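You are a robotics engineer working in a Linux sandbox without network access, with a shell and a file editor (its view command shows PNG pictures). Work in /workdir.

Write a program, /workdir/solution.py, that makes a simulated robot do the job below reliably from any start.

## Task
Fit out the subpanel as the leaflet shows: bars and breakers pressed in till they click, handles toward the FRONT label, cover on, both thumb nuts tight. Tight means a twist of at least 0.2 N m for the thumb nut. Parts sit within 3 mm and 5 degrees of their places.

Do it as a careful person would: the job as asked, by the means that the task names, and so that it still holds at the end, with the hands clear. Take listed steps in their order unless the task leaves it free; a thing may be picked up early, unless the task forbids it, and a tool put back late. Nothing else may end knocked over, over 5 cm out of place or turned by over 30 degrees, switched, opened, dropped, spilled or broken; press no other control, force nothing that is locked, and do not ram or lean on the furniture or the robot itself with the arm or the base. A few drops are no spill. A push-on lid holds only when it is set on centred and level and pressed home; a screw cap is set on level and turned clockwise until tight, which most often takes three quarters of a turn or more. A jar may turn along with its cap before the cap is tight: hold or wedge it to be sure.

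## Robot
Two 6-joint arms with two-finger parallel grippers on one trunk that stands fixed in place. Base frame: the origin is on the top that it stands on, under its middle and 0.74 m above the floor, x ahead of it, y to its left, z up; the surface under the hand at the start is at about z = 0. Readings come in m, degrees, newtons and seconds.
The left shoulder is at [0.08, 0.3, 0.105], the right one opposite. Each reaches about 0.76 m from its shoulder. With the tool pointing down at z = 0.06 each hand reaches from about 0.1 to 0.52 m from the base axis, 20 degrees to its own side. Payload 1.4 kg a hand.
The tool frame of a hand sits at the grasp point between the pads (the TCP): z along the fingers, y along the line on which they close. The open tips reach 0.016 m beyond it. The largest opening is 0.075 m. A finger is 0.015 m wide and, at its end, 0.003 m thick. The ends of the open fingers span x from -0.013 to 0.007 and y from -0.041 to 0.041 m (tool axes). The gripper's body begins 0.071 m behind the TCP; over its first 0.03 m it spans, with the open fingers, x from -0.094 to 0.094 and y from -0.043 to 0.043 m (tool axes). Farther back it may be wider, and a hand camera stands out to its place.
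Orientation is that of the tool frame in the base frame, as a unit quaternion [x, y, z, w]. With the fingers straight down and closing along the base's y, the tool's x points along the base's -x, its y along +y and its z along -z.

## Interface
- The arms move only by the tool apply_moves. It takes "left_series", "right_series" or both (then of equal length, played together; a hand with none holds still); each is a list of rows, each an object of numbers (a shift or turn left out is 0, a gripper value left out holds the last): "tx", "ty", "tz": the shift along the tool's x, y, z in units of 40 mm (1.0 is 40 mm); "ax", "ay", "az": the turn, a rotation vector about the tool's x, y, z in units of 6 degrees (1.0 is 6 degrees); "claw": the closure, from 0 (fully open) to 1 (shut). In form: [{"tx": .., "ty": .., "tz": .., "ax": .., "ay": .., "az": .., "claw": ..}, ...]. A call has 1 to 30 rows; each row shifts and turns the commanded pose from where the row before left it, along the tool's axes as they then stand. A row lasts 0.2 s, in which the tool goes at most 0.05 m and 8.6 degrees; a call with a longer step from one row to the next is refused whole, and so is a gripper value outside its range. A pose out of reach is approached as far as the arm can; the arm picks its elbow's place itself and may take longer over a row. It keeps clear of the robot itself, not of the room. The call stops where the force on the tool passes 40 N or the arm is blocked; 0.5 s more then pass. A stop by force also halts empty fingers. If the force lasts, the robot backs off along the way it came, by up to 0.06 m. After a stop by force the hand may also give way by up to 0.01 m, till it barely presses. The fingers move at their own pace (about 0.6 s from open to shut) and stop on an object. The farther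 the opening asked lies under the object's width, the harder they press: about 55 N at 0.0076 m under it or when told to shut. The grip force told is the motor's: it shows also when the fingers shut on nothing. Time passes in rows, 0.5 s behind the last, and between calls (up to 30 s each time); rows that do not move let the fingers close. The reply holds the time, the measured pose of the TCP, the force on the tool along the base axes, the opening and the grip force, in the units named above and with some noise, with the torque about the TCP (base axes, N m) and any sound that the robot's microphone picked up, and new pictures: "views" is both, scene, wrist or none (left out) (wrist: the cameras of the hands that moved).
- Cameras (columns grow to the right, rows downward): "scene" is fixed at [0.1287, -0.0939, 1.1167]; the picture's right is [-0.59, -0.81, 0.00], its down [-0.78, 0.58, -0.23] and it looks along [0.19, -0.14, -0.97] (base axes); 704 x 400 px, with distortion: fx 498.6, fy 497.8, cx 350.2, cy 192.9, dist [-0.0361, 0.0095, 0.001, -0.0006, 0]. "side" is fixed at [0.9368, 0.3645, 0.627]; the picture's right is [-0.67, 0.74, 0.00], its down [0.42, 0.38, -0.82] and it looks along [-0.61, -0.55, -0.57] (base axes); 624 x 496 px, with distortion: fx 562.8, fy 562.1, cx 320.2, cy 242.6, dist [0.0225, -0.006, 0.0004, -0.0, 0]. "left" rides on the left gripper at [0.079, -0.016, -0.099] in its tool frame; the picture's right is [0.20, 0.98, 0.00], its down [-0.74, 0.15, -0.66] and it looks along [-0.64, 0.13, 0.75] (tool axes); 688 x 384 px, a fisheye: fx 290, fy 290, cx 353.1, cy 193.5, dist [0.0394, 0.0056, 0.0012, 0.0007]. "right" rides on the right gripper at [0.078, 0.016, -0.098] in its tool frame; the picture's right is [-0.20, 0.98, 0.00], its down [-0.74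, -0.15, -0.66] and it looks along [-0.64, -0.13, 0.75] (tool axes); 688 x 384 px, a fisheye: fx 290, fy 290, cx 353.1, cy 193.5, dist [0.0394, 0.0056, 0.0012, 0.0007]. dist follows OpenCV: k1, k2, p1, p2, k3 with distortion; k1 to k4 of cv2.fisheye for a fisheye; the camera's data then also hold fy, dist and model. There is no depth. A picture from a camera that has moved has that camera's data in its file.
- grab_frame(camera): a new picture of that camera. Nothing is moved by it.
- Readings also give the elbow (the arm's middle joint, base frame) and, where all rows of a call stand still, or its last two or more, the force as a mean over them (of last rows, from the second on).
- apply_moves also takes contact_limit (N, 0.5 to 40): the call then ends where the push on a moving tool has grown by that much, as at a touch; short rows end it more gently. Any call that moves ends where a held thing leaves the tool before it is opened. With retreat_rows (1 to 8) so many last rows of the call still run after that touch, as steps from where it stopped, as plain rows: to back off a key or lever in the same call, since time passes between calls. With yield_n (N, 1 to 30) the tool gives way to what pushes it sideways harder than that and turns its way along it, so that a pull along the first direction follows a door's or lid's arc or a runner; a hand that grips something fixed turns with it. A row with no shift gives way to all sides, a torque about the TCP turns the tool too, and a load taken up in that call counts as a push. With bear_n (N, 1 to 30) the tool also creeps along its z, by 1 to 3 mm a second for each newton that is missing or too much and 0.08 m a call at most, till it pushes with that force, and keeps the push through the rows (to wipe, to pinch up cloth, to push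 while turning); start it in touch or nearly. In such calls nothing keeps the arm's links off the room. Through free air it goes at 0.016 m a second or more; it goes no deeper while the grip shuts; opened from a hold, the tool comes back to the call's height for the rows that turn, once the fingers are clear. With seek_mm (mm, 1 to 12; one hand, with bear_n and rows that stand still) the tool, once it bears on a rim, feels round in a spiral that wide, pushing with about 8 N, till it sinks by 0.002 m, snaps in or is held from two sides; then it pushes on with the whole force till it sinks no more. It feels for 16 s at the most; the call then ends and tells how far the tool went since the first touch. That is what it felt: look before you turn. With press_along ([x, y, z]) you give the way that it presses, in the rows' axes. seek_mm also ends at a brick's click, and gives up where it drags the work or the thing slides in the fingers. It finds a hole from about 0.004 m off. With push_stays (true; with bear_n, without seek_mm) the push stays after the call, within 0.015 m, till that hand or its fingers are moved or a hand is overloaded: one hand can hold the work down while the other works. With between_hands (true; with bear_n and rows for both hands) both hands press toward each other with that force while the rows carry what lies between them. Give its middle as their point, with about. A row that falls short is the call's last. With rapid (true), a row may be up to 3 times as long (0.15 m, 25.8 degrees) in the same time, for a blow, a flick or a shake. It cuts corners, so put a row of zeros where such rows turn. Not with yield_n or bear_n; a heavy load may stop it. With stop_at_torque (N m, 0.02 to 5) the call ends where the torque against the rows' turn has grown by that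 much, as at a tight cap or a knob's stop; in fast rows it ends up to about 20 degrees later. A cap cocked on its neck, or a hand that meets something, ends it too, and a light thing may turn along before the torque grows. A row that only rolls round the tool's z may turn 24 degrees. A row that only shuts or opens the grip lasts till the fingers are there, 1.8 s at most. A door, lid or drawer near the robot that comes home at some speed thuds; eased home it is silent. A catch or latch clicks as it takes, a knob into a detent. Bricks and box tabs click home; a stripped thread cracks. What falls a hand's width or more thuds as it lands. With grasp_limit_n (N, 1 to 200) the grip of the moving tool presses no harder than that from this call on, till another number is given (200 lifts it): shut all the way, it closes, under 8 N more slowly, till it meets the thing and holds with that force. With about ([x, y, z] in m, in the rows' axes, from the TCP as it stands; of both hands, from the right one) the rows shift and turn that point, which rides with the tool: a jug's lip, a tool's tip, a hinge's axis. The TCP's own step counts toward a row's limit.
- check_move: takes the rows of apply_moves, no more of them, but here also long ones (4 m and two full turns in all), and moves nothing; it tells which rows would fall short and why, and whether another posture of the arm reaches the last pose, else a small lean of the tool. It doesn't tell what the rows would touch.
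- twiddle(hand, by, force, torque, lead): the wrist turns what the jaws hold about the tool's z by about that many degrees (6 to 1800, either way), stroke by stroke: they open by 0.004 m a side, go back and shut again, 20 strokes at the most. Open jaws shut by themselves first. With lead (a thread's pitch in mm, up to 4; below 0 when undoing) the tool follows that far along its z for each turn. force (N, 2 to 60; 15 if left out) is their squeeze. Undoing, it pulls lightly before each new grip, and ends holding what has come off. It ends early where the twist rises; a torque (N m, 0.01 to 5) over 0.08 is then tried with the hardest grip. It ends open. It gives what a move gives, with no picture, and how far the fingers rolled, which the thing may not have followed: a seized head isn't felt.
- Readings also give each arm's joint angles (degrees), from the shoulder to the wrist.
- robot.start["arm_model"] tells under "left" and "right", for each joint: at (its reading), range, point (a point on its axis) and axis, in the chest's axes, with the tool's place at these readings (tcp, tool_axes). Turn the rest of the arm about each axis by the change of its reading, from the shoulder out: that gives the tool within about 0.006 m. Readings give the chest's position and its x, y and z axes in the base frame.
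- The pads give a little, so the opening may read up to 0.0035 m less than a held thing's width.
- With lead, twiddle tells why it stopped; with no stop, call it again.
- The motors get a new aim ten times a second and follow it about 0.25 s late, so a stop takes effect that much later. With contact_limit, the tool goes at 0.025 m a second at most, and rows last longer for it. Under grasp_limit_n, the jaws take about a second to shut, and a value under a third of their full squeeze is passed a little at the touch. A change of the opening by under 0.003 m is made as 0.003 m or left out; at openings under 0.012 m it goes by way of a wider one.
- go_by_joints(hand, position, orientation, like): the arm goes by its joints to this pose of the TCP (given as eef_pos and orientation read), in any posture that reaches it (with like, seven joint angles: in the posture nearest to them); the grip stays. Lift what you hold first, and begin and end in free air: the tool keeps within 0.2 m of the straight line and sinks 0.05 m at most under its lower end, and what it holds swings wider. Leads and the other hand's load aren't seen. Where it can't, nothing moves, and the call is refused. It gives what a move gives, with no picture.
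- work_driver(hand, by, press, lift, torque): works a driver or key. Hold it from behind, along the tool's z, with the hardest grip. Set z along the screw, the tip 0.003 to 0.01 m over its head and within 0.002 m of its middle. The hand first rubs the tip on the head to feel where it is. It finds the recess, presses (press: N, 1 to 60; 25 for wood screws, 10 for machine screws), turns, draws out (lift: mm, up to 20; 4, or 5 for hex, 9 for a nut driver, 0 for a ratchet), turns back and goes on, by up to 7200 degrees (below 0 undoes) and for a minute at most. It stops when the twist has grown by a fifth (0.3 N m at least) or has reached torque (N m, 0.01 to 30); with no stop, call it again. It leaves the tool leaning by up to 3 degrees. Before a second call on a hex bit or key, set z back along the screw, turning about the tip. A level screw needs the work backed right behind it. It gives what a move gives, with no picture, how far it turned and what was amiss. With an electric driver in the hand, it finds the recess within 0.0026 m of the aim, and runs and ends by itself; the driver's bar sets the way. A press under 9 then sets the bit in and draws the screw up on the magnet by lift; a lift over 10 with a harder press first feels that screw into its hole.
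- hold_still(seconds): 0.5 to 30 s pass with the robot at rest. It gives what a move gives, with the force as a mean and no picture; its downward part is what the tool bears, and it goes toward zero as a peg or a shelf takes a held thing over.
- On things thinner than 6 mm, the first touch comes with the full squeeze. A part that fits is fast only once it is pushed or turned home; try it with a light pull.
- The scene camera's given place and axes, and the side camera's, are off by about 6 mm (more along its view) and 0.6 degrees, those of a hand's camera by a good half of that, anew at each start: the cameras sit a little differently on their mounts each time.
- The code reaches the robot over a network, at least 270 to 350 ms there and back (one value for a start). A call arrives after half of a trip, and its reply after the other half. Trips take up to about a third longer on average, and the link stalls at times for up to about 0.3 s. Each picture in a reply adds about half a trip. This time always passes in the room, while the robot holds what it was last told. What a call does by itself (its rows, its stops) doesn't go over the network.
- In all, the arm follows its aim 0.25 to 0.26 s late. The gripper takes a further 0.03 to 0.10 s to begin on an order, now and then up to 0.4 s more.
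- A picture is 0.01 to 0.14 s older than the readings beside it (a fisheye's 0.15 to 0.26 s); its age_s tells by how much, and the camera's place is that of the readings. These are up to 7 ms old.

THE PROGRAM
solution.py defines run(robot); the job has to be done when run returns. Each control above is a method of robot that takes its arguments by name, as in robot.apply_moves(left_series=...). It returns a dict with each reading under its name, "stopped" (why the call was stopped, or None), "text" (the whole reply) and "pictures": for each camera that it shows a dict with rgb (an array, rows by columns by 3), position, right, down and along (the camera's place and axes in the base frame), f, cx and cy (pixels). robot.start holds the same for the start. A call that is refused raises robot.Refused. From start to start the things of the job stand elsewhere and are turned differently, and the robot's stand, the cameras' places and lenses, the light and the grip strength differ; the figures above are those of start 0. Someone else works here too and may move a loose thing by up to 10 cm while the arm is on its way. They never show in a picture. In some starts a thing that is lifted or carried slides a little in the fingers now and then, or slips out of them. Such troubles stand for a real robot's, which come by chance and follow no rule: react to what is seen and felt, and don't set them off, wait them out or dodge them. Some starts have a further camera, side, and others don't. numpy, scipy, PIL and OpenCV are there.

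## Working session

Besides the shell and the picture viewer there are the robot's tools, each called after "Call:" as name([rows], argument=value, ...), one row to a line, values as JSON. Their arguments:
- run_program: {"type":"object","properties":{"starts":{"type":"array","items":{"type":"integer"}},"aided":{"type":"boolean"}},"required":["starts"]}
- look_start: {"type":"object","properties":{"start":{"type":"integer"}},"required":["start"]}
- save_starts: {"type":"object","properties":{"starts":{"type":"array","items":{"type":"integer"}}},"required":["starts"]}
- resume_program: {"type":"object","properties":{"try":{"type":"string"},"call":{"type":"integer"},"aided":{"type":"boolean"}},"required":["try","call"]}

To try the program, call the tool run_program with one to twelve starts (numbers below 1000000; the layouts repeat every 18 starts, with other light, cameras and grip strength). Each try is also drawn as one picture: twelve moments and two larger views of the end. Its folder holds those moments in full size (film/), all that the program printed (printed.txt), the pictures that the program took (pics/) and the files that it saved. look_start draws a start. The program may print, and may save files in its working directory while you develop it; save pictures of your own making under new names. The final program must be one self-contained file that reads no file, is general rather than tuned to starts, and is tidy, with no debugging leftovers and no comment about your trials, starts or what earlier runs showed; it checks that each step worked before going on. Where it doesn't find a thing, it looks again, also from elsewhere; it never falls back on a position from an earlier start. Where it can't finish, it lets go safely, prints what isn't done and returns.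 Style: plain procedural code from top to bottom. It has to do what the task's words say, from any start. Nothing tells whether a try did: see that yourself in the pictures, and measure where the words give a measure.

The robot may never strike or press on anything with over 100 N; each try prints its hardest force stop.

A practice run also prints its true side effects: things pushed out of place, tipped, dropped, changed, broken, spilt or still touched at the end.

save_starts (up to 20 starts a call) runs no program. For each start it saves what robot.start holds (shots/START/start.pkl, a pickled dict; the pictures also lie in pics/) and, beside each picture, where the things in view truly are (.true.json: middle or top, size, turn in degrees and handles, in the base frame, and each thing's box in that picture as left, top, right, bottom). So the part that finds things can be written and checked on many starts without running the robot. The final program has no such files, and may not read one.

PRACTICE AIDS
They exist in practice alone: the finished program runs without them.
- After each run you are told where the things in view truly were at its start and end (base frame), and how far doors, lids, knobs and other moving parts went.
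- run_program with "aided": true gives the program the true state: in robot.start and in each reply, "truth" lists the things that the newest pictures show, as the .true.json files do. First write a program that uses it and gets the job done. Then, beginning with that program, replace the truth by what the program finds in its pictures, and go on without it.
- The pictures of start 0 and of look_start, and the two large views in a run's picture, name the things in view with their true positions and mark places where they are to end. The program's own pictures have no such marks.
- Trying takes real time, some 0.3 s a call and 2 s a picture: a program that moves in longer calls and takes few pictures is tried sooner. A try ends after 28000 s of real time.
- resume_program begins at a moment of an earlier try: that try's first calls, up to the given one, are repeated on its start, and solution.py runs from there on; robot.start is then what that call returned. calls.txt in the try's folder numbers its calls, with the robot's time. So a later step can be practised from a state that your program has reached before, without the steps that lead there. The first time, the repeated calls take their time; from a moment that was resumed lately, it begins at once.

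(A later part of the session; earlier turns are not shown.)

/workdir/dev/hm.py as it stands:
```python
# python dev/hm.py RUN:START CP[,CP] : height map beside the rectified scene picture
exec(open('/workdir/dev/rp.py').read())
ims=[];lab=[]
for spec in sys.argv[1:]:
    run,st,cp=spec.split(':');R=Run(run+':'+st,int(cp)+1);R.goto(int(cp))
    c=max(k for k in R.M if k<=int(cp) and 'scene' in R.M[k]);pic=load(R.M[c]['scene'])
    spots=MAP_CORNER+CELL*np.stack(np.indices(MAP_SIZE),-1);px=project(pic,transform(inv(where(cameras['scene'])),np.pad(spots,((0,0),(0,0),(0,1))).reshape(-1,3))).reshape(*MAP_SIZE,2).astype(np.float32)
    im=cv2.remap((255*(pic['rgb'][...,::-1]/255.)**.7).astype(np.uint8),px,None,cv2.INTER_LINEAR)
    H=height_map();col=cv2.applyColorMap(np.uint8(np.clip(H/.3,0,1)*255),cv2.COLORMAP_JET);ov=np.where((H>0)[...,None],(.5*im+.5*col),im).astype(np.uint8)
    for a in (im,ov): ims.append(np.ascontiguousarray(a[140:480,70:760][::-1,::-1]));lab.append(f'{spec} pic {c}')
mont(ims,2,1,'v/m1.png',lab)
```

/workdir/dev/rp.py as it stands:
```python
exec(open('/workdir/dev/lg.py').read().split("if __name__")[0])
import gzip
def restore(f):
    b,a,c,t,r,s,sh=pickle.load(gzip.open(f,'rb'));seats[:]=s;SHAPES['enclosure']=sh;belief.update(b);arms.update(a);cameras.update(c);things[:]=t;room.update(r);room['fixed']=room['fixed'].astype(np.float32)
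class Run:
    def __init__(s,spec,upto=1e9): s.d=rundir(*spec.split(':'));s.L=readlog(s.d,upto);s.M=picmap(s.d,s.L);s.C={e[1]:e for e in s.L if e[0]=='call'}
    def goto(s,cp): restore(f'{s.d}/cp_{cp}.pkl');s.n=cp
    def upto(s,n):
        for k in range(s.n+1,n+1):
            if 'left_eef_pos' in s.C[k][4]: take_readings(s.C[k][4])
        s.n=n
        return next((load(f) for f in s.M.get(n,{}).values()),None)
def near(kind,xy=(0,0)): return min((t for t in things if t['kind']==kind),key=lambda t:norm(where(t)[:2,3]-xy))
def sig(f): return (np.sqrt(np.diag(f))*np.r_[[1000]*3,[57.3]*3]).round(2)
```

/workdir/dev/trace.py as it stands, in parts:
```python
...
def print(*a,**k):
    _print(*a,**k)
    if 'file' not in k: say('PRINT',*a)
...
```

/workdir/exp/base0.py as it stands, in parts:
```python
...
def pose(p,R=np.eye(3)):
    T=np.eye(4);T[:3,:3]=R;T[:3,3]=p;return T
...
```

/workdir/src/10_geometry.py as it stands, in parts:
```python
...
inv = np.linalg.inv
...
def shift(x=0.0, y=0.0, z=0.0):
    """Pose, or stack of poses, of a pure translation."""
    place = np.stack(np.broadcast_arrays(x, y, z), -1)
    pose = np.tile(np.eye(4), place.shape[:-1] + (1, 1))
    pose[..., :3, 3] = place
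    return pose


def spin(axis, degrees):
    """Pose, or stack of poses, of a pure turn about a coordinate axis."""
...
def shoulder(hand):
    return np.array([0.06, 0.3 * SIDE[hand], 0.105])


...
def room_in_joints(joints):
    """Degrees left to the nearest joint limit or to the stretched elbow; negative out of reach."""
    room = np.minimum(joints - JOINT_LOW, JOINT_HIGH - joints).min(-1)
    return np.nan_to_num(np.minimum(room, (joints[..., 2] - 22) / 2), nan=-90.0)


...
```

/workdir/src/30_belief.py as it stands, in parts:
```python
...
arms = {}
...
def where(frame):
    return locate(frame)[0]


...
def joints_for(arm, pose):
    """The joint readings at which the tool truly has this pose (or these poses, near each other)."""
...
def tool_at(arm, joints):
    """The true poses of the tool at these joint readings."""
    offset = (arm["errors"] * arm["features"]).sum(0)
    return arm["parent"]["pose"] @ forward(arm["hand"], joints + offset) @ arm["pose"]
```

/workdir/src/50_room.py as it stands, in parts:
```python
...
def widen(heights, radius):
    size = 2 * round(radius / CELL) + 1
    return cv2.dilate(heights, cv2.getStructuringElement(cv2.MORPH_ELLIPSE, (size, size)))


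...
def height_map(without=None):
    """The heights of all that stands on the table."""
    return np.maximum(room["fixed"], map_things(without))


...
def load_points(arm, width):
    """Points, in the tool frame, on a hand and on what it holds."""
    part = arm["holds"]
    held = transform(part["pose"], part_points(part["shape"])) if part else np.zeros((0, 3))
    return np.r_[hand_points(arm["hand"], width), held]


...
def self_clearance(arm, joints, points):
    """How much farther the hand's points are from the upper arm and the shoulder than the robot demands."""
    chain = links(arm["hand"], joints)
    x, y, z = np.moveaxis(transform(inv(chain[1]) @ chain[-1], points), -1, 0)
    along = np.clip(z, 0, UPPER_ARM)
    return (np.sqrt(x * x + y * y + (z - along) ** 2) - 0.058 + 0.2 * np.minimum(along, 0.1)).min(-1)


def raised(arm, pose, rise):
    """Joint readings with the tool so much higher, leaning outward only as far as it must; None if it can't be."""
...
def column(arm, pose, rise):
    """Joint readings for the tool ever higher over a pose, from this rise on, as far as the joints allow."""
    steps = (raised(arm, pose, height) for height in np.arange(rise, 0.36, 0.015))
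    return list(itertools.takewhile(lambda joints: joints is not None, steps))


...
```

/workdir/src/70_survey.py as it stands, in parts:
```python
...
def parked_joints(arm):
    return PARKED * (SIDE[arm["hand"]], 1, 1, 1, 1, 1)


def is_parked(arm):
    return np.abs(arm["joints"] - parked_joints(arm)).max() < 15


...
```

View /workdir/v/m1.png

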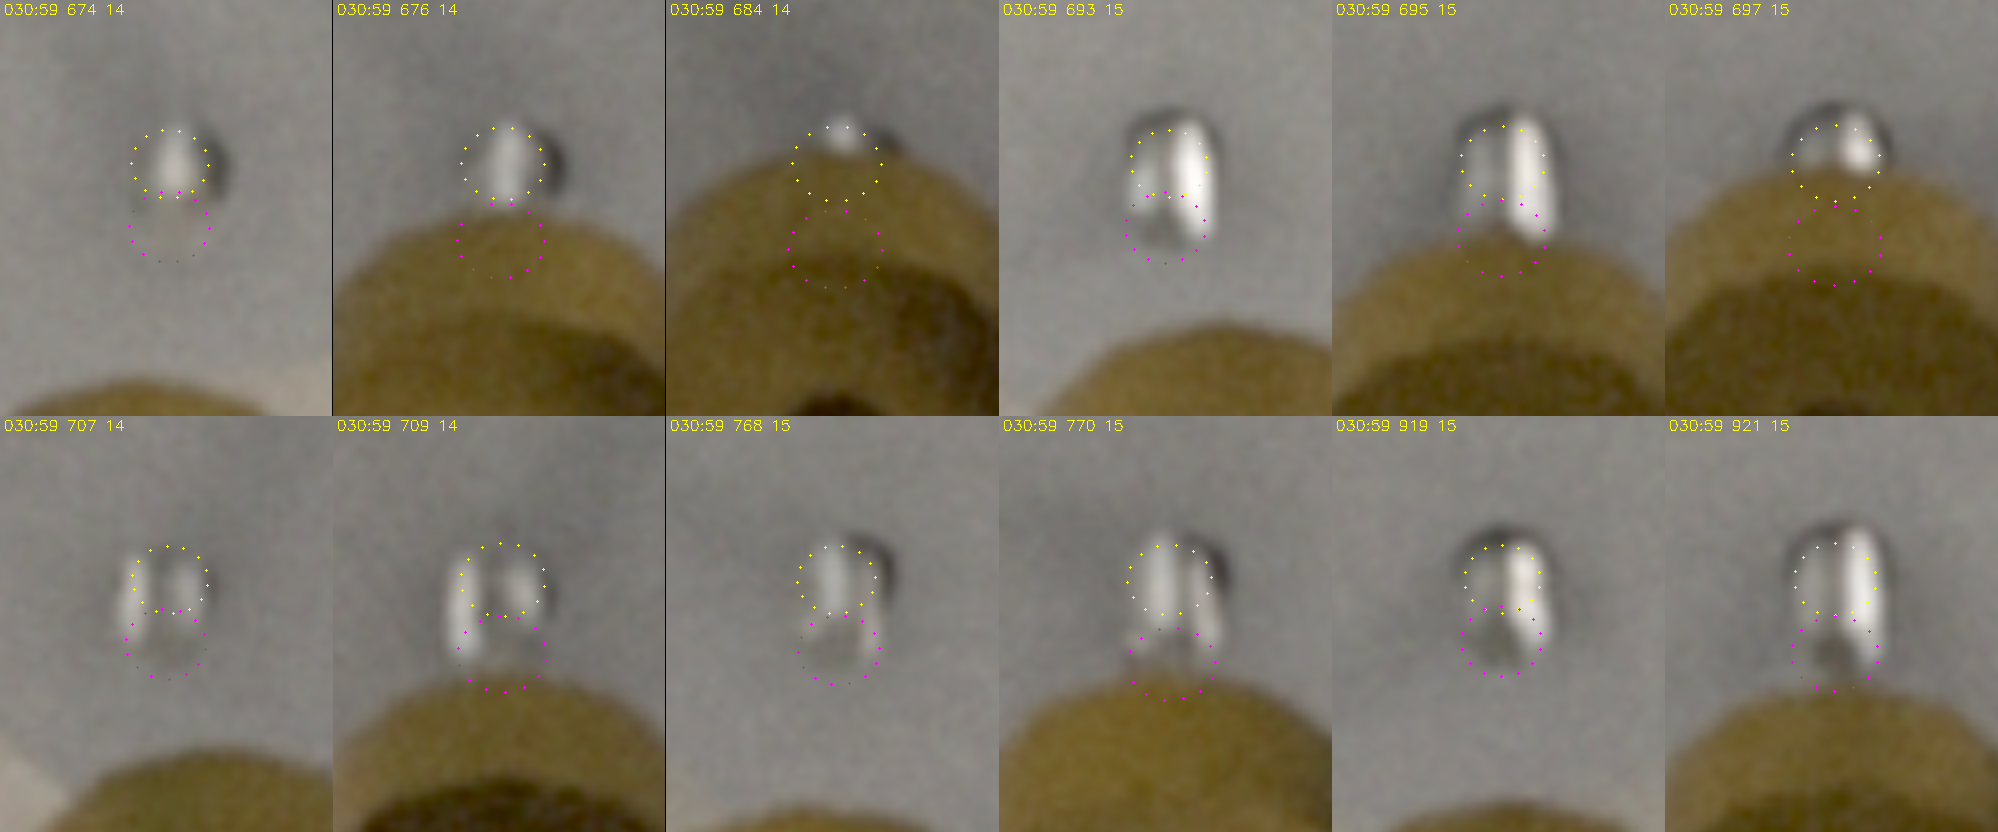

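```bash
cd /workdir; for s in 56 57 58 60 62 63; do python dev/tv.py 030:$s | cut -c1-2600; done
```

```text
030_start56 |0 SURVEY 114:real 486 |114 br0L >t0 |135 br0L >t0 |151 br0L >0 LOST brass [184.  -2.  98.] !161:dropped for practice |164 SURVEY 186:real 652 |186 si0R >1 !212:no that is due is found within rea |215 SURVEY 222:real 732 !222:no that is due is found within rea |222 SURVEY 250:recover brass 4 score 0.95 up [0.3 -0.9 0.4] [603. 579. 36.] 252:real 875 !252:no that is due is found within rea |252 SURVEY 281:recover brass 6 score 1.05 up [-0.0 -0.8 0.5] [594. 569. 44.] 283:real 1007 |283 br0L/18 LOST brass [588. 573.  41.] !287:brass is not seen |290 SURVEY 322:recover brass 6 score 1.02 up [-0.0 -0.8 0.6] [597. 569. 43.] 325:real 1144 !325:no that is due is found within rea |325 SURVEY 358:recover brass 6 score 1.06 up [-0.1 -0.9 0.5] [598. 562. 45.] 360:real 1274 |360 br0L/18 LOST brass [591. 562.  40.] !364:brass is not seen |367 SURVEY 401:recover brass 6 score 1.11 up [-0.1 -0.9 0.5] [599. 568. 42.] 403:real 1419 |403 br0L/12 LOST brass [592. 568.  37.] !407:brass is not seen |410 SURVEY 445:recover brass 6 score 1.02 up [0.1 0.9 0.5] [607. 547. 41.] 448:real 1565 |448 br1L/12 LOST brass [599. 547.  37.] !452:brass is not seen |455 SURVEY 490:recover brass 6 score 1.02 up [-0.1 0.9 -0.4] [606. 559. 42.] 493:real 1705 |493 br1L/6 LOST brass [614. 559.  45.] !498:brass is not seen |501 SURVEY 537:recover brass 6 score 0.99 up [-0.0 1.0 -0.3] [609. 571. 43.] 540:real 1853 |540 br1L LOST brass [617. 571.  45.] !544:brass is not seen |547 SURVEY 584:recover brass 6 score 1.11 up [-0.0 0.9 -0.4] [624. 562. 40.] 587:real 2006 |587 br1L/6 !590:brass is not of colour, or not way !593:no that is due is found within rea |596 SURVEY 635:recover brass 6 score 1.06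 up [-0.1 -1.0 0.2] [625. 562. 44.] 638:real 2165 |638 br0L/6 LOST brass [617. 561.  42.] !642:brass is not seen |645 SURVEY 681:recover brass 6 score 1.08 up [-0.1 -1.0 0.1] [626. 563. 44.] 755:recover brass 6 score 1.25 up [0.1 -1.0 -0.1] [220. 9. 16.] 758:real 2510 MAKESHIFT |758 br2R/3 !767:fingers did not get round !772:Not done: brass, green, red, red,  END real 2539 cpu 898 t 2961

030_start57 |0 SURVEY 104:real 417 |104 br0L >0 |134 si1R LOST silver [ 476. -196.    5.] !140:silver is not seen |143 SURVEY 152:real 512 |152 si1R >t4 |171 si4R !173:silver is not of colour, or not wa |176 si4R !178:silver is not of colour, or not wa |181 si4R/6 !183:silver is not of colour, or not wa |186 si4R !188:silver is not of colour, or not wa |191 si4R >t4 |207 si4R !209:silver is not of colour, or not wa |212 si4R >t4 |228 si4R !231:silver is not of colour, or not wa |234 si4R LOST silver [ 485. -273.   39.] !237:silver is not seen |240 SURVEY 249:real 700 |249 si4R >t4 |267 si4R !269:silver is not of colour, or not wa |272 si4R !274:silver is not of colour, or not wa !279:Not done: silver, green, red, red, END real 757 cpu 149 t 874

030_start58 |0 SURVEY 53:real 254 |53 si0R/12 >1 |77 br1R >t4 |93 br4L LOST brass [187. 190.  45.] !104:brass is not seen |107 SURVEY !108:no clear way was found |111 SURVEY !111:no clear way was found |114 SURVEY !114:no clear way was found |117 SURVEY !117:no clear way was found |120 SURVEY !120:no clear way was found |123 SURVEY !123:no clear way was found |126 SURVEY 135:real 470 |135 br2L/6 >t2 |152 br2R LOST brass [130.  72.  16.] !160:brass is not seen |163 SURVEY 173:real 555 |173 br2L LOST brass [130.  70.  16.] !177:brass is not seen |180 SURVEY 189:real 591 |189 br2R !195:fingers did not get round |198 br2R !204:fingers did not get round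 |207 br2R !213:fingers did not get round !219:Not done: brass, green, red, red,  END real 636 cpu 119 t 674

030_start60 |0 SURVEY 44:real 200 |44 si0R/6 >1 !74:silver bar did not click in >1 !93:silver bar did not click in >1 |112 br0R >0 |150 re0R >3 |180 bl0R >5 |207 gr0R >2 |235 ye0R >6 |259 bl0R >7 |291 bl0R >12 |314 re0R >11 |340 re0R/6 !347:fingers did not get round |350 ye0R LOST yellow [ 120. -474.    0.] !355:yellow is not seen |358 SURVEY 365:real 854 |365 re0L >t0 |382 re0R >4 |415 bl0L >t0 |434 bl0R >8 |463 re0L >t0 |482 re0R >9 |514 ye1R >t0 |530 ye0R >10 LOST yellow [ 234. -290.  105.] !541:dropped for practice |544 SURVEY 574:recover yellow 6 score 1.24 up [-0.6 0.7 -0.5] [ 358. -260. 22.] 576:real 1314 |576 ye3R/18 LOST yellow [ 369. -233.   37.] !579:yellow is not seen |582 SURVEY 611:recover yellow 6 score 1.89 up [0.9 -0.3 -0.1] [ 383. -253. 24.] 613:real 1421 |613 ye2R >t2 LOST yellow [ 377. -430.   95.] !622:a has slipped out of fingers |625 SURVEY 632:real 1460 |632 ye1R >t1 |648 ye1R >t0 LOST yellow [ 327. -461.   53.] !657:a has slipped out of fingers |660 SURVEY 667:real 1529 |667 ye2R >t0 |683 ye0R >10 |707 co0R >13 |730 nu0R >15 !757:nut did not take on its stud >14 LOST nut [ 239. -101.  122.] !762:dropped for practice |765 SURVEY 807:recover nut 6 score 0.38 up [-0.9 0.4 0.0] [ 230. -185. 67.] 818:recover nut 6 score 0.40 up [-0.5 0.9 0.2] [ 225. -286. 70.] 895:recover nut 6 score 0.42 up [1.0 0.0 -0.3] [ 228. -191. 69.] 906:recover nut 6 score 0.40 up [0.7 0.0 0.7] [ 225. -293. 66.] 997:recover nut 6 score 0.54 up [-0.6 0.8 -0.1] [ 226. -287. 67.] 999:real 2323 |999 nu2R/6 !1001:nut is not of colour, or not way r MAKESHIFT |1004 nu2R/38 !1006:nut is not of colour, or not way r MAKESHIFT |1009 nu2R/37 LOST nut [ 221. -286.   65.] !1012:nut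 is not seen |1015 SURVEY 1054:recover nut 6 score 0.53 up [-0.3 0.9 -0.0] [ 226. -288. 69.] 1123:recover nut 6 score 0.39 up [0.8 0.6 -0.2] [ 228. -189. 68.] 1134:recover nut 6 score 0.39 up [-0.2 -0.6 0.8] [ 228. -290. 65.] 1226:recover nut 6 score 0.50 up [0.6 0.1 0.8] [ 227. -292. 64.] 1228:nut real 2903 |1228 nu0L >14 1252:tighten !1321:no that is due is found within rea |1324 SURVEY 1362:recover nut 6 score 0.44 up [-0.2 0.9 0.4] [ 224. -291. 70.] 1430:recover nut 6 score 0.41 up [0.9 0.1 -0.3] [ 229. -191. 69.] 1441:recover nut 6 score 0.43 up [-0.4 0.9 0.1] [ 225. -287. 68.] 1531:recover nut 6 score 0.54 up [-0.6 0.8 -0.1] [ 226. -288. 69.] 1533:nut real 3789 !1533:no that is due is found within rea |1533 SURVEY 1569:recover nut 6 score 0.56 up [-0.3 1.0 -0.0] [ 225. -288. 70.] 1634:recover nut 6 score 0.43 up [0.9 0.0 -0.3] [ 229. -190. 69.] 1645:recover nut 6 score 0.44 up [-0.4 0.9 0.0]

030_start62 |0 SURVEY 53:real 212 |53 br0R/6 >0 !82:no that is due is found within rea |85 SURVEY 96:real 317 !96:no that is due is found within rea |96 SURVEY 103:real 341 !103:no that is due is found within rea |103 SURVEY 110:real 364 !110:no that is due is found within rea |110 SURVEY 117:real 395 !117:no that is due is found within rea |117 SURVEY 124:real 416 !124:no that is due is found within rea |124 SURVEY 131:real 439 !131:no that is due is found within rea |131 SURVEY 138:real 473 |138 si0R >1 |165 ye0R >6 |189 bl0R >5 |216 bl0R >8 |246 re0R >9 |273 ye0R >10 |297 re0R >4 |322 re0R/6 >11 |349 re0R >t0 |365 re0R >3 |391 gr0R LOST green [ 405. -547.   -0.] !394:green is not seen |397 SURVEY 403:real 1009 |403 gr0R >t0 |419 gr0R >2 |447 bl2R >t0 |467 bl0R >7 |495 bl2L >t0 |514 bl0R >12 |542 co0R >13 LOST cover [ 427. -284.  122.] !552:dropped for practice |555 SURVEY 596:recover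 cover 6 score 0.93 up [0.0 0.3 0.9] [ 470. -292. 35.] 598:real 1416 |598 co0R/6 >13 |621 nu0R/6 >14 644:tighten |720 nu0R >t0 |737 nu0R >t0 |754 nu0R >15 780:tighten !853:The subpanel is fitted out. END real 2193 cpu 268 t 2371

030_start63 |0 SURVEY 42:real 183 |42 br0L >0 |74 si0R >1 86:thud LOST silver [ 375. -170.   94.] !86:dropped for practice |89 SURVEY 107:real 343 !107:no that is due is found within rea |107 SURVEY 119:real 382 !119:no that is due is found within rea |119 SURVEY 136:real 448 !136:no that is due is found within rea |136 SURVEY 143:real 472 !143:no that is due is found within rea |143 SURVEY 150:real 494 !150:no that is due is found within rea |150 SURVEY 164:real 544 !164:no that is due is found within rea |164 SURVEY 171:real 568 !171:no that is due is found within rea |171 SURVEY 187:real 639 !187:no that is due is found within rea |187 SURVEY 200:real 689 !200:no that is due is found within rea |200 SURVEY 207:real 710 !207:no that is due is found within rea |207 SURVEY 224:real 786 !224:no that is due is found within rea |224 SURVEY 231:real 812 !231:no that is due is found within rea |231 SURVEY 246:real 889 !246:no that is due is found within rea !246:Not done: silver, green, red, red, END real 892 cpu 242 t 975
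```

```bash
cd /workdir; python dev/tv.py 030:57 134-280 'draw back|inspect' | cut -c1-130 | head -90; grep -h "found silver\|found brass" runs/030_start{56,57,58,62,63}/trace.txt | cut -c1-70 | head -40
```

```text
[134] look bra 0.75/1.0/652 enc 0.63/1.0/2332
[134] off [-0.5 0.2 1.1 1 0.2 -0.2]
[134] == silver st1 [ 476 -196] right g70/0 cost 6.5 real 477 cpu 105 t 508
[139] look sil 0.17/2.1/453 BAD
[140] look sil 0.19/2.3/436 BAD
[140] LOST silver [ 476. -196. 5.]
[140] PRINT Setback: the silver part is not seen where it should be
[143] == survey ['silver']
[149] found silver silver 1 1 [ 548 -267] su 0.73 sc 0.97
[152] surveyed missing [] real 512
[152] == silver st1 [ 540 -268] right g73/0 cost 6.3 real 514 cpu 110 t 566
[155] look sil 0.71/1.5/300
[157] look sil 0.68/1.6/400
[160] down [0.2 -1.4 -0.2 0.6 0.2 0.6]
[161] width 0.014
[163] look sil 0.74/3.4/362
[163] goal table st4 [ 506 -265] in hand [-1.1 -1.7 1.5 -0.6 0 -0.2]
[165] look sil 0.80/2.0/372
[171] look sil 0.71/1.7/477
[171] == silver st4 [ 504 -264] right g20/0 cost 2.3 real 550 cpu 114 t 612
[173] look sil 0.72/2.3/403
[173] PRINT Setback: the silver part is not of the colour or not the way round that it seemed
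[176] == silver st4 [ 494 -273] right g64/0 cost 4.5 real 559 cpu 116 t 624
[178] look sil 0.44/1.3/454
[178] PRINT Setback: the silver part is not of the colour or not the way round that it seemed
[181] == silver st4 [ 508 -264] right g22/6 cost 3.4 real 568 cpu 118 t 636
[183] look sil 0.65/2.1/391
[183] PRINT Setback: the silver part is not of the colour or not the way round that it seemed
[186] == silver st4 [ 493 -272] right g62/0 cost 5.2 real 579 cpu 120 t 648
[188] look sil 0.45/2.2/583
[188] PRINT Setback: the silver part is not of the colour or not the way round that it seemed
[191] == silver st4 [ 507 -266] right g28/0 cost 5.4 real 590 cpu 122 t 661
[193] look sil 0.59/2.7/499
[195] look sil 0.74/1.7/431
[196] down [2.3 -1.4 1.1 -0.5 -0.2 0.1]
[197] width 0.0091
[199] look sil 0.54/1.7/356
[199] goal table st4 [ 501 -278] in hand [-1.4 -0.6 -1.3 -0.4 -1.1 0.1]
[201] look sil 0.62/2.0/341
[207] look sil 0.54/2.3/423
[207] == silver st4 [ 499 -278] right g22/0 cost 2.3 real 619 cpu 126 t 695
[209] look sil 0.64/1.2/421
[209] PRINT Setback: the silver part is not of the colour or not the way round that it seemed
[212] == silver st4 [ 495 -261] right g81/0 cost 4.5 real 628 cpu 128 t 705
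[214] look sil 0.72/2.9/448
[216] look sil 0.46/1.9/646
[217] down [2.1 0.4 0.2 -0.1 0.3 -0.3]
[218] width 0.0168
[220] look sil 0.46/3.1/498
[220] goal table st4 [ 506 -265] in hand [-5.6 0.1 0.9 0.5 3.2 0.1]
[222] look sil 0.47/1.5/508
[228] look sil 0.45/1.2/476
[228] == silver st4 [ 503 -264] right g20/0 cost 2.3 real 658 cpu 132 t 740
[230] look sil 0.53/8.5/446 BAD
[231] look sil 0.54/2.4/385
[231] PRINT Setback: the silver part is not of the colour or not the way round that it seemed
[234] == silver st4 [ 485 -273] right g64/0 cost 4.5 real 668 cpu 133 t 754
[236] look sil 0.41/4.0/463 BAD
[237] look sil 0.36/3.4/455 BAD
[237] LOST silver [ 485. -273. 39.]
[237] PRINT Setback: the silver part is not seen where it should be
[240] == survey ['silver']
[246] found silver silver 4 4 [ 498 -268] su 0.72 sc 1.02
[249] surveyed missing [] real 700
[249] == silver st4 [ 490 -270] right g62/0 cost 5.2 real 702 cpu 142 t 799
[252] look sil 0.65/2.3/571
[254] look sil 0.65/1.0/600
[256] down [-1.4 2.4 -0.8 -0.6 0 0.2]
[257] width 0.0143
[259] look sil 0.80/2.5/412
[259] goal table st4 [ 506 -275] in hand [0.1 0.9 2 -0.6 0.2 0.0]
[261] look sil 0.81/2.0/415
[267] look sil 0.75/1.6/633
[267] == silver st4 [ 503 -278] right g20/0 cost 2.3 real 739 cpu 146 t 842
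[269] look sil 0.70/2.2/348
[269] PRINT Setback: the silver part is not of the colour or not the way round that it seemed
[272] == silver st4 [ 490 -268] right g81/0 cost 4.5 real 747 cpu 148 t 855
[274] look sil 0.72/4.8/410
[274] PRINT Setback: the silver part is not of the colour or not the way round that it seemed
[279] PRINT Not done: silver green red red blue yellow blue blue red yellow red blue cover nut nut
[279] END real 757 cpu 149 t 874
[44] found brass brass 0 0 [483 203] su 0.89 sc 0.86
[51] found silver silver 0 0 [ 475 -313] su 0.66 sc 0.86
[184] found brass brass 2 2 [598 706] su 0.78 sc 0.87
[220] found brass brass 2 2 [608 747] su 0.80 sc 0.80
[34] found silver silver 1 1 [ 481 -191] su 0.51 sc 0.66
[42] found brass brass 0 0 [483 248] su 0.86 sc 0.92
[149] found silver silver 1 1 [ 548 -267] su 0.73 sc 0.97
[246] found silver silver 4 4 [ 498 -268] su 0.72 sc 1.02
[29] found brass brass 1 1 [402 -34] su 0.89 sc 0.92
[31] found silver silver 0 0 [ 528 -520] su 0.73 sc 0.88
[133] found brass brass 2 2 [165  54] su 0.83 sc 0.80
[171] found brass brass 2 2 [131  71] su 0.90 sc 0.97
[186] found brass brass 2 2 [166 142] su 0.87 sc 0.95
[37] found brass brass 0 0 [486  19] su 0.90 sc 0.80
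[37] found silver silver 1 1 [ 688 -226] su 0.51 sc 0.49
[93] found silver silver 2 2 [ 698 -356] su 0.67 sc 0.63
[100] found silver silver 0 0 [ 717 -379] su 0.46 sc 0.76
[107] found silver silver 0 0 [ 716 -366] su 0.49 sc 0.89
[114] found silver silver 2 2 [ 702 -330] su 0.66 sc 0.76
[121] found silver silver 0 0 [ 724 -380] su 0.53 sc 1.04
[128] found silver silver 1 1 [ 750 -389] su 0.52 sc 0.80
[136] found silver silver 0 0 [ 486 -601] su 0.72 sc 0.86
[26] found brass brass 0 0 [460 213] su 0.71 sc 0.85
[31] found silver silver 0 0 [ 452 -304] su 0.60 sc 0.86
[104] found silver silver 0 0 [662 -45] su 0.46 sc 0.85
[116] found silver silver 1 1 [683   8] su 0.48 sc 0.83
[133] found silver silver 2 2 [703  19] su 0.60 sc 0.71
[140] found silver silver 1 1 [697 -93] su 0.48 sc 0.65
[147] found silver silver 0 0 [ 709 -235] su 0.46 sc 0.89
[160] found silver silver 0 0 [660 -54] su 0.45 sc 0.78
[168] found silver silver 1 1 [633   0] su 0.46 sc 0.63
[184] found silver silver 0 0 [ 708 -234] su 0.47 sc 0.89
[197] found silver silver 0 0 [656 -52] su 0.45 sc 0.82
[204] found silver silver 0 0 [ 678 -118] su 0.45 sc 0.88
[221] found silver silver 1 1 [633   3] su 0.47 sc 0.70
[228] found silver silver 0 0 [687 -99] su 0.48 sc 0.72
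[243] found silver silver 1 1 [634 -12] su 0.47 sc 0.70
```

```bash
cd /workdir; python dev/hm.py 030:62:53 030:63:107 030:57:104
```

```text
(no output)
```

View /workdir/v/m1.png

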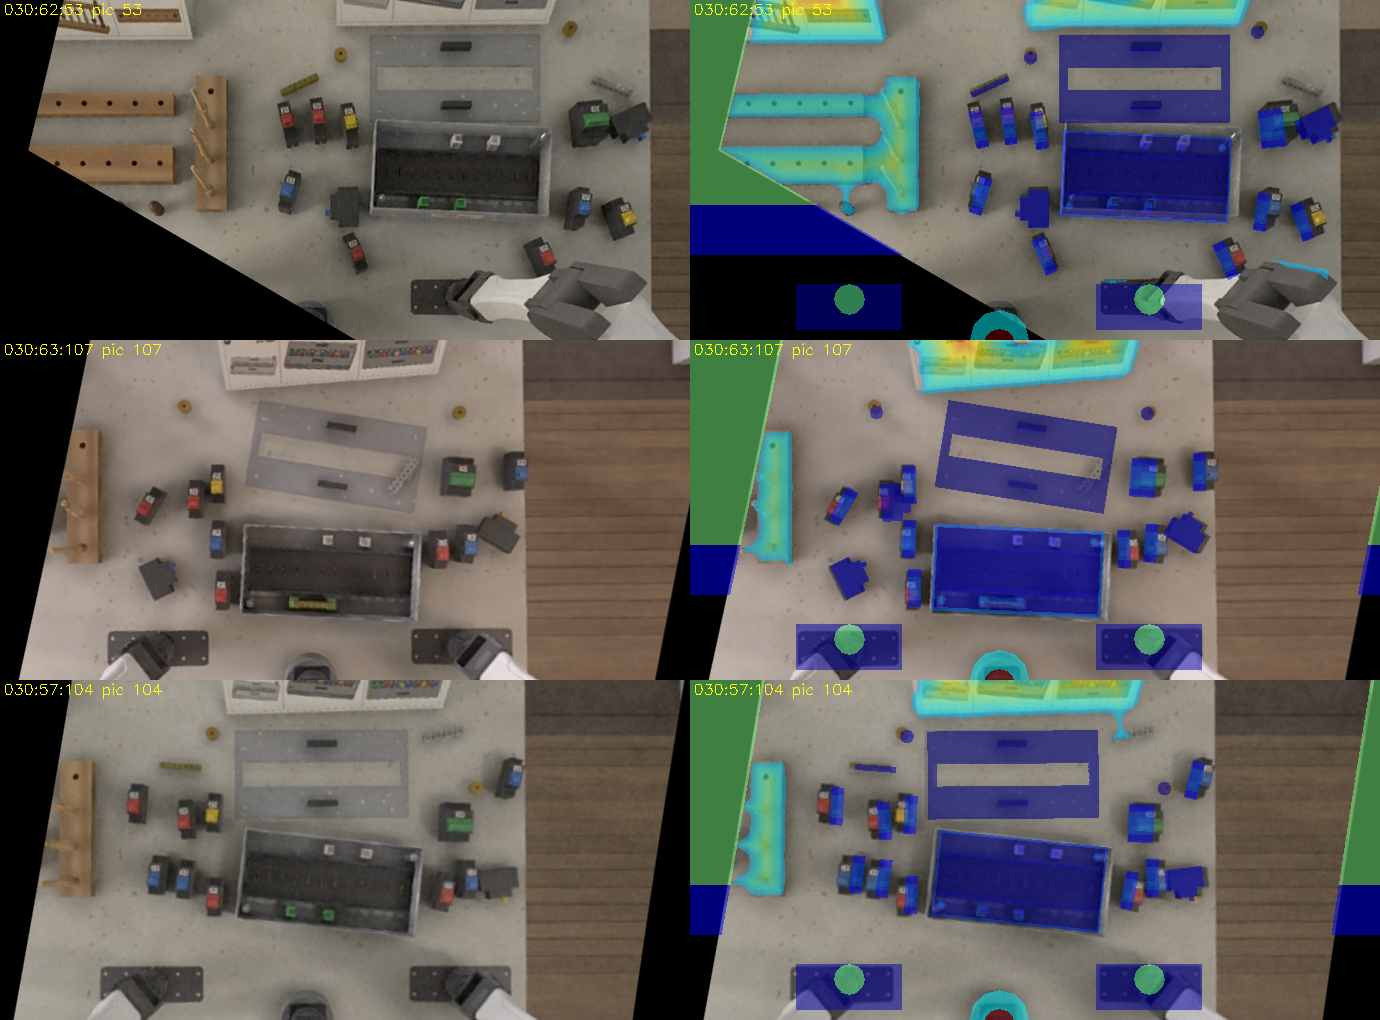

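```bash
cd /workdir; python dev/tv.py 030:58 93-126,135-219 'inspect' | cut -c1-200 | head -70
```

```text
[93] look bra 0.60/1.8/406
[93] == brass st4 [186 198] left g27/0 cost 3.3 real 348 cpu 67 t 326
[99] look bra 0.71/4.0/59
[100] >> stopped in row 4 (left hand): the force on the tool passed its limit at 44 N (the readings are from after the stop); the commanded pose is no
[101] look bra 0.55/2.0/72
[102] >> stopped in row 8 (left hand): the force on the tool passed its limit at 57 N (the readings are from after the stop); the commanded pose is no
[103] look bra 0.36/4.0/57 BAD
[104] look bra 0.30/2.5/52 BAD
[104] LOST brass [187. 190. 45.]
[104] PRINT Setback: the brass part is not seen where it should be
[104] == draw back
[107] == survey ['brass']
[108] PRINT Setback: no clear way was found
[108] == draw back
[111] == survey ['brass']
[111] PRINT Setback: no clear way was found
[111] == draw back
[114] == survey ['brass']
[114] PRINT Setback: no clear way was found
[114] == draw back
[117] == survey ['brass']
[117] PRINT Setback: no clear way was found
[117] == draw back
[120] == survey ['brass']
[120] PRINT Setback: no clear way was found
[120] == draw back
[123] == survey ['brass']
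[123] PRINT Setback: no clear way was found
[123] == draw back
[126] == survey ['brass']
[135] surveyed missing [] real 470
[135] == brass st2 [165 54] left g35/6 cost 7.4 real 473 cpu 91 t 439
[138] look bra 0.69/2.2/197
[140] look bra 0.73/2.1/211
[141] down [0.6 -2.1 0.3 -6 0 0]
[142] width 0.0095
[144] look bra 0.52/1.9/135
[144] goal table st2 [130 70] in hand [-0.4 -0.2 -0.9 -0.6 -2.8 0.2]
[146] look bra 0.63/1.3/131
[152] look bra 0.76/2.3/202
[152] == brass st2 [130 71] right g32/0 cost 5.3 real 505 cpu 95 t 479
[157] look bra 0.45/5.0/150
[159] look bra 0.28/2.0/134 BAD
[160] look bra 0.31/1.7/138 BAD
[160] LOST brass [130. 72. 16.]
[160] PRINT Setback: the brass part is not seen where it should be
[160] == draw back
[163] == survey ['brass']
[171] found brass brass 2 2 [131 71] su 0.90 sc 0.97
[173] surveyed missing [] real 555
[173] == brass st2 [130 70] left g31/0 cost 6.8 real 556 cpu 107 t 553
[176] look bra 0.01/1.0/160 BAD
[177] look bra 0.01/0.5/159 BAD
[177] LOST brass [130. 70. 16.]
[177] PRINT Setback: the brass part is not seen where it should be
[177] == draw back
[180] == survey ['brass']
[186] found brass brass 2 2 [166 142] su 0.87 sc 0.95
[189] surveyed missing [] real 591
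[189] == brass st2 [166 142] right g31/0 cost 6.4 real 594 cpu 113 t 605
[192] look bra 0.63/5.4/143
[193] >> right hand out of reach approached as far as the arm can: row 3 (row 3: the arm would meet the robot's body; short by 0.005 m and 1 degrees)
[194] look bra 0.70/1.8/140
[195] >> right hand out of reach approached as far as the arm can: row 2 (row 2: the arm would meet the robot's body; short by 0.006 m and 1 degrees)
[195] PRINT Setback: the fingers did not get round the part
[195] == draw back
[198] == brass st2 [167 141] right g31/0 cost 6.9 real 609 cpu 115 t 630
[201] look bra 0.69/1.1/216
[202] >> right hand out of reach approached as far as the arm can: row 5 (row 5: the arm would meet the robot's body; short by 0.004 m and 0 degrees)
[203] look bra 0.67/1.7/150
```

```bash
cd /workdir; grep -h "stopped in\|blocked" runs/028_*/trace.txt runs/030_*/trace.txt | cut -d'>' -f3 | cut -c1-110 | sed 's/[0-9.]\+/N/g' | sort | uniq -c | sort -rn | head; cat > exp/w3.py <<'EOF'
exec(open('/workdir/dev/rp.py').read())
R=Run('030:58',130)
for cp in (107,111,123):
    R.goto(cp)
    for h,arm in arms.items():
        if is_parked(arm): continue
        goal=tool_at(arm,parked_joints(arm));up,down=column(arm,where(arm),0.),column(arm,goal,0.)
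        H,P=height_map(),load_points(arm,arm['width'])
        print(cp,h,where(arm)[:3,3],arm['joints'],len(up),len(down),self_clearance(arm,arm['joints'],P))
        for m in (.016,.006):
            print([ (f.__name__,round(f(arm,up,down,widen(H,m),P)[1],4)) for f in (level_way,detour)] if up and down else None)
EOF
OMP_NUM_THREADS=1 python exp/w3.py
```

```text
     11  stopped in row N (right hand): the torque grew by the amount asked; the commanded pose is now the measured o
      7  stopped in row N (right hand): the torque grew by the amount asked; the commanded pose is now the measured on
      7  stopped in row N (right hand): the held thing left the tool; the commanded pose is now the measured one
      4  stopped in row N (left hand): the torque grew by the amount asked; the commanded pose is now the measured on
      3  stopped in row N (left hand): the torque grew by the amount asked; the commanded pose is now the measured one
      3  stopped in row N (left hand): the force on the tool passed its limit at N N (the readings are from after the
      1  stopped in row N (right hand): the force on the tool changed by as much as was asked; the commanded pose now 
      1  stopped in row N (left hand): the held thing left the tool; the commanded pose is now the measured one
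107 left [0.208 0.165 0.119] [-19.56   14.837 107.798  88.829 -25.569 -22.811] 1 23 0.08455848853548333
[('level_way', np.float64(-0.0093)), ('detour', np.float64(-0.0093))]
[('level_way', np.float64(-0.0093)), ('detour', np.float64(-0.0093))]
111 left [0.201 0.163 0.116] [-19.487  16.02  109.661  88.902 -27.638 -22.707] 1 23 0.08342768990296422
[('level_way', np.float64(-0.0198)), ('detour', np.float64(-0.0198))]
[('level_way', np.float64(-0.0198)), ('detour', np.float64(-0.0198))]
123 left [0.179 0.172 0.128] [-17.322   4.388 117.023  85.703 -32.514  -8.515] 1 23 0.05047576546173121
[('level_way', np.float64(-0.0097)), ('detour', np.float64(-0.0097))]
[('level_way', np.float64(-0.0097)), ('detour', np.float64(-0.0097))]
```

```bash
cd /workdir; cat > exp/w3.py <<'EOF'
exec(open('/workdir/dev/rp.py').read())
R=Run('030:58',130)
for cp in (107,123):
    R.goto(cp);arm=arms['left'];pose=where(arm)
    for rise in (0,.015,.03,.06,.1):
        outward = pose[:2, 3] - shoulder(arm["hand"])[:2]
        heading = spin(Z, np.degrees(np.arctan2(outward[1], outward[0])))
        leans = heading @ spin(Y, -np.array([0,6,12,24,36.])) @ inv(heading)
        joints = joints_for(arm, shift(*pose[:3, 3] + (0, 0, rise)) @ leans @ shift(*-pose[:3, 3]) @ pose)
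        print(cp,rise,joints[:,3].round(1),room_in_joints(joints).round(1),raised(arm,pose,rise))
EOF
OMP_NUM_THREADS=1 python exp/w3.py
```

```text
107 0 [88.8 85.7 82.5 76.3 70.3] [-0.8  2.3  5.5 11.7 17.7] [-19.56   14.836 107.797  88.839 -25.566 -22.812]
107 0.015 [92.1 89.  85.9 79.8 73.8] [-4.1 -1.   2.1  8.2 14.2] None
107 0.03 [95.4 92.4 89.4 83.3 77.4] [-7.4 -4.4 -1.4  4.7 10.6] None
107 0.06 [102.1  99.1  96.2  90.1  84.2] [-14.1 -11.1  -8.2  -2.1   3.8] None
107 0.1 [111.2 108.3 105.3  99.3  93.3] [-23.2 -20.3 -17.3 -11.3  -5.3] None
123 0 [85.7 83.5 81.3 77.6 74.7] [ 2.3  4.5  6.7 10.4 13.3] [-17.322   4.388 117.023  85.714 -32.511  -8.516]
123 0.015 [89.1 87.  84.9 81.2 78.3] [-1.1  1.   3.1  6.8  9.7] None
123 0.03 [92.6 90.5 88.4 84.7 81.9] [-4.6 -2.5 -0.4  3.3  6.1] None
123 0.06 [99.5 97.3 95.3 91.6 88.8] [-11.5  -9.3  -7.3  -3.6  -0.8] None
123 0.1 [108.6 106.4 104.4 100.6  97.8] [-20.6 -18.4 -16.4 -12.6  -9.8] None
```

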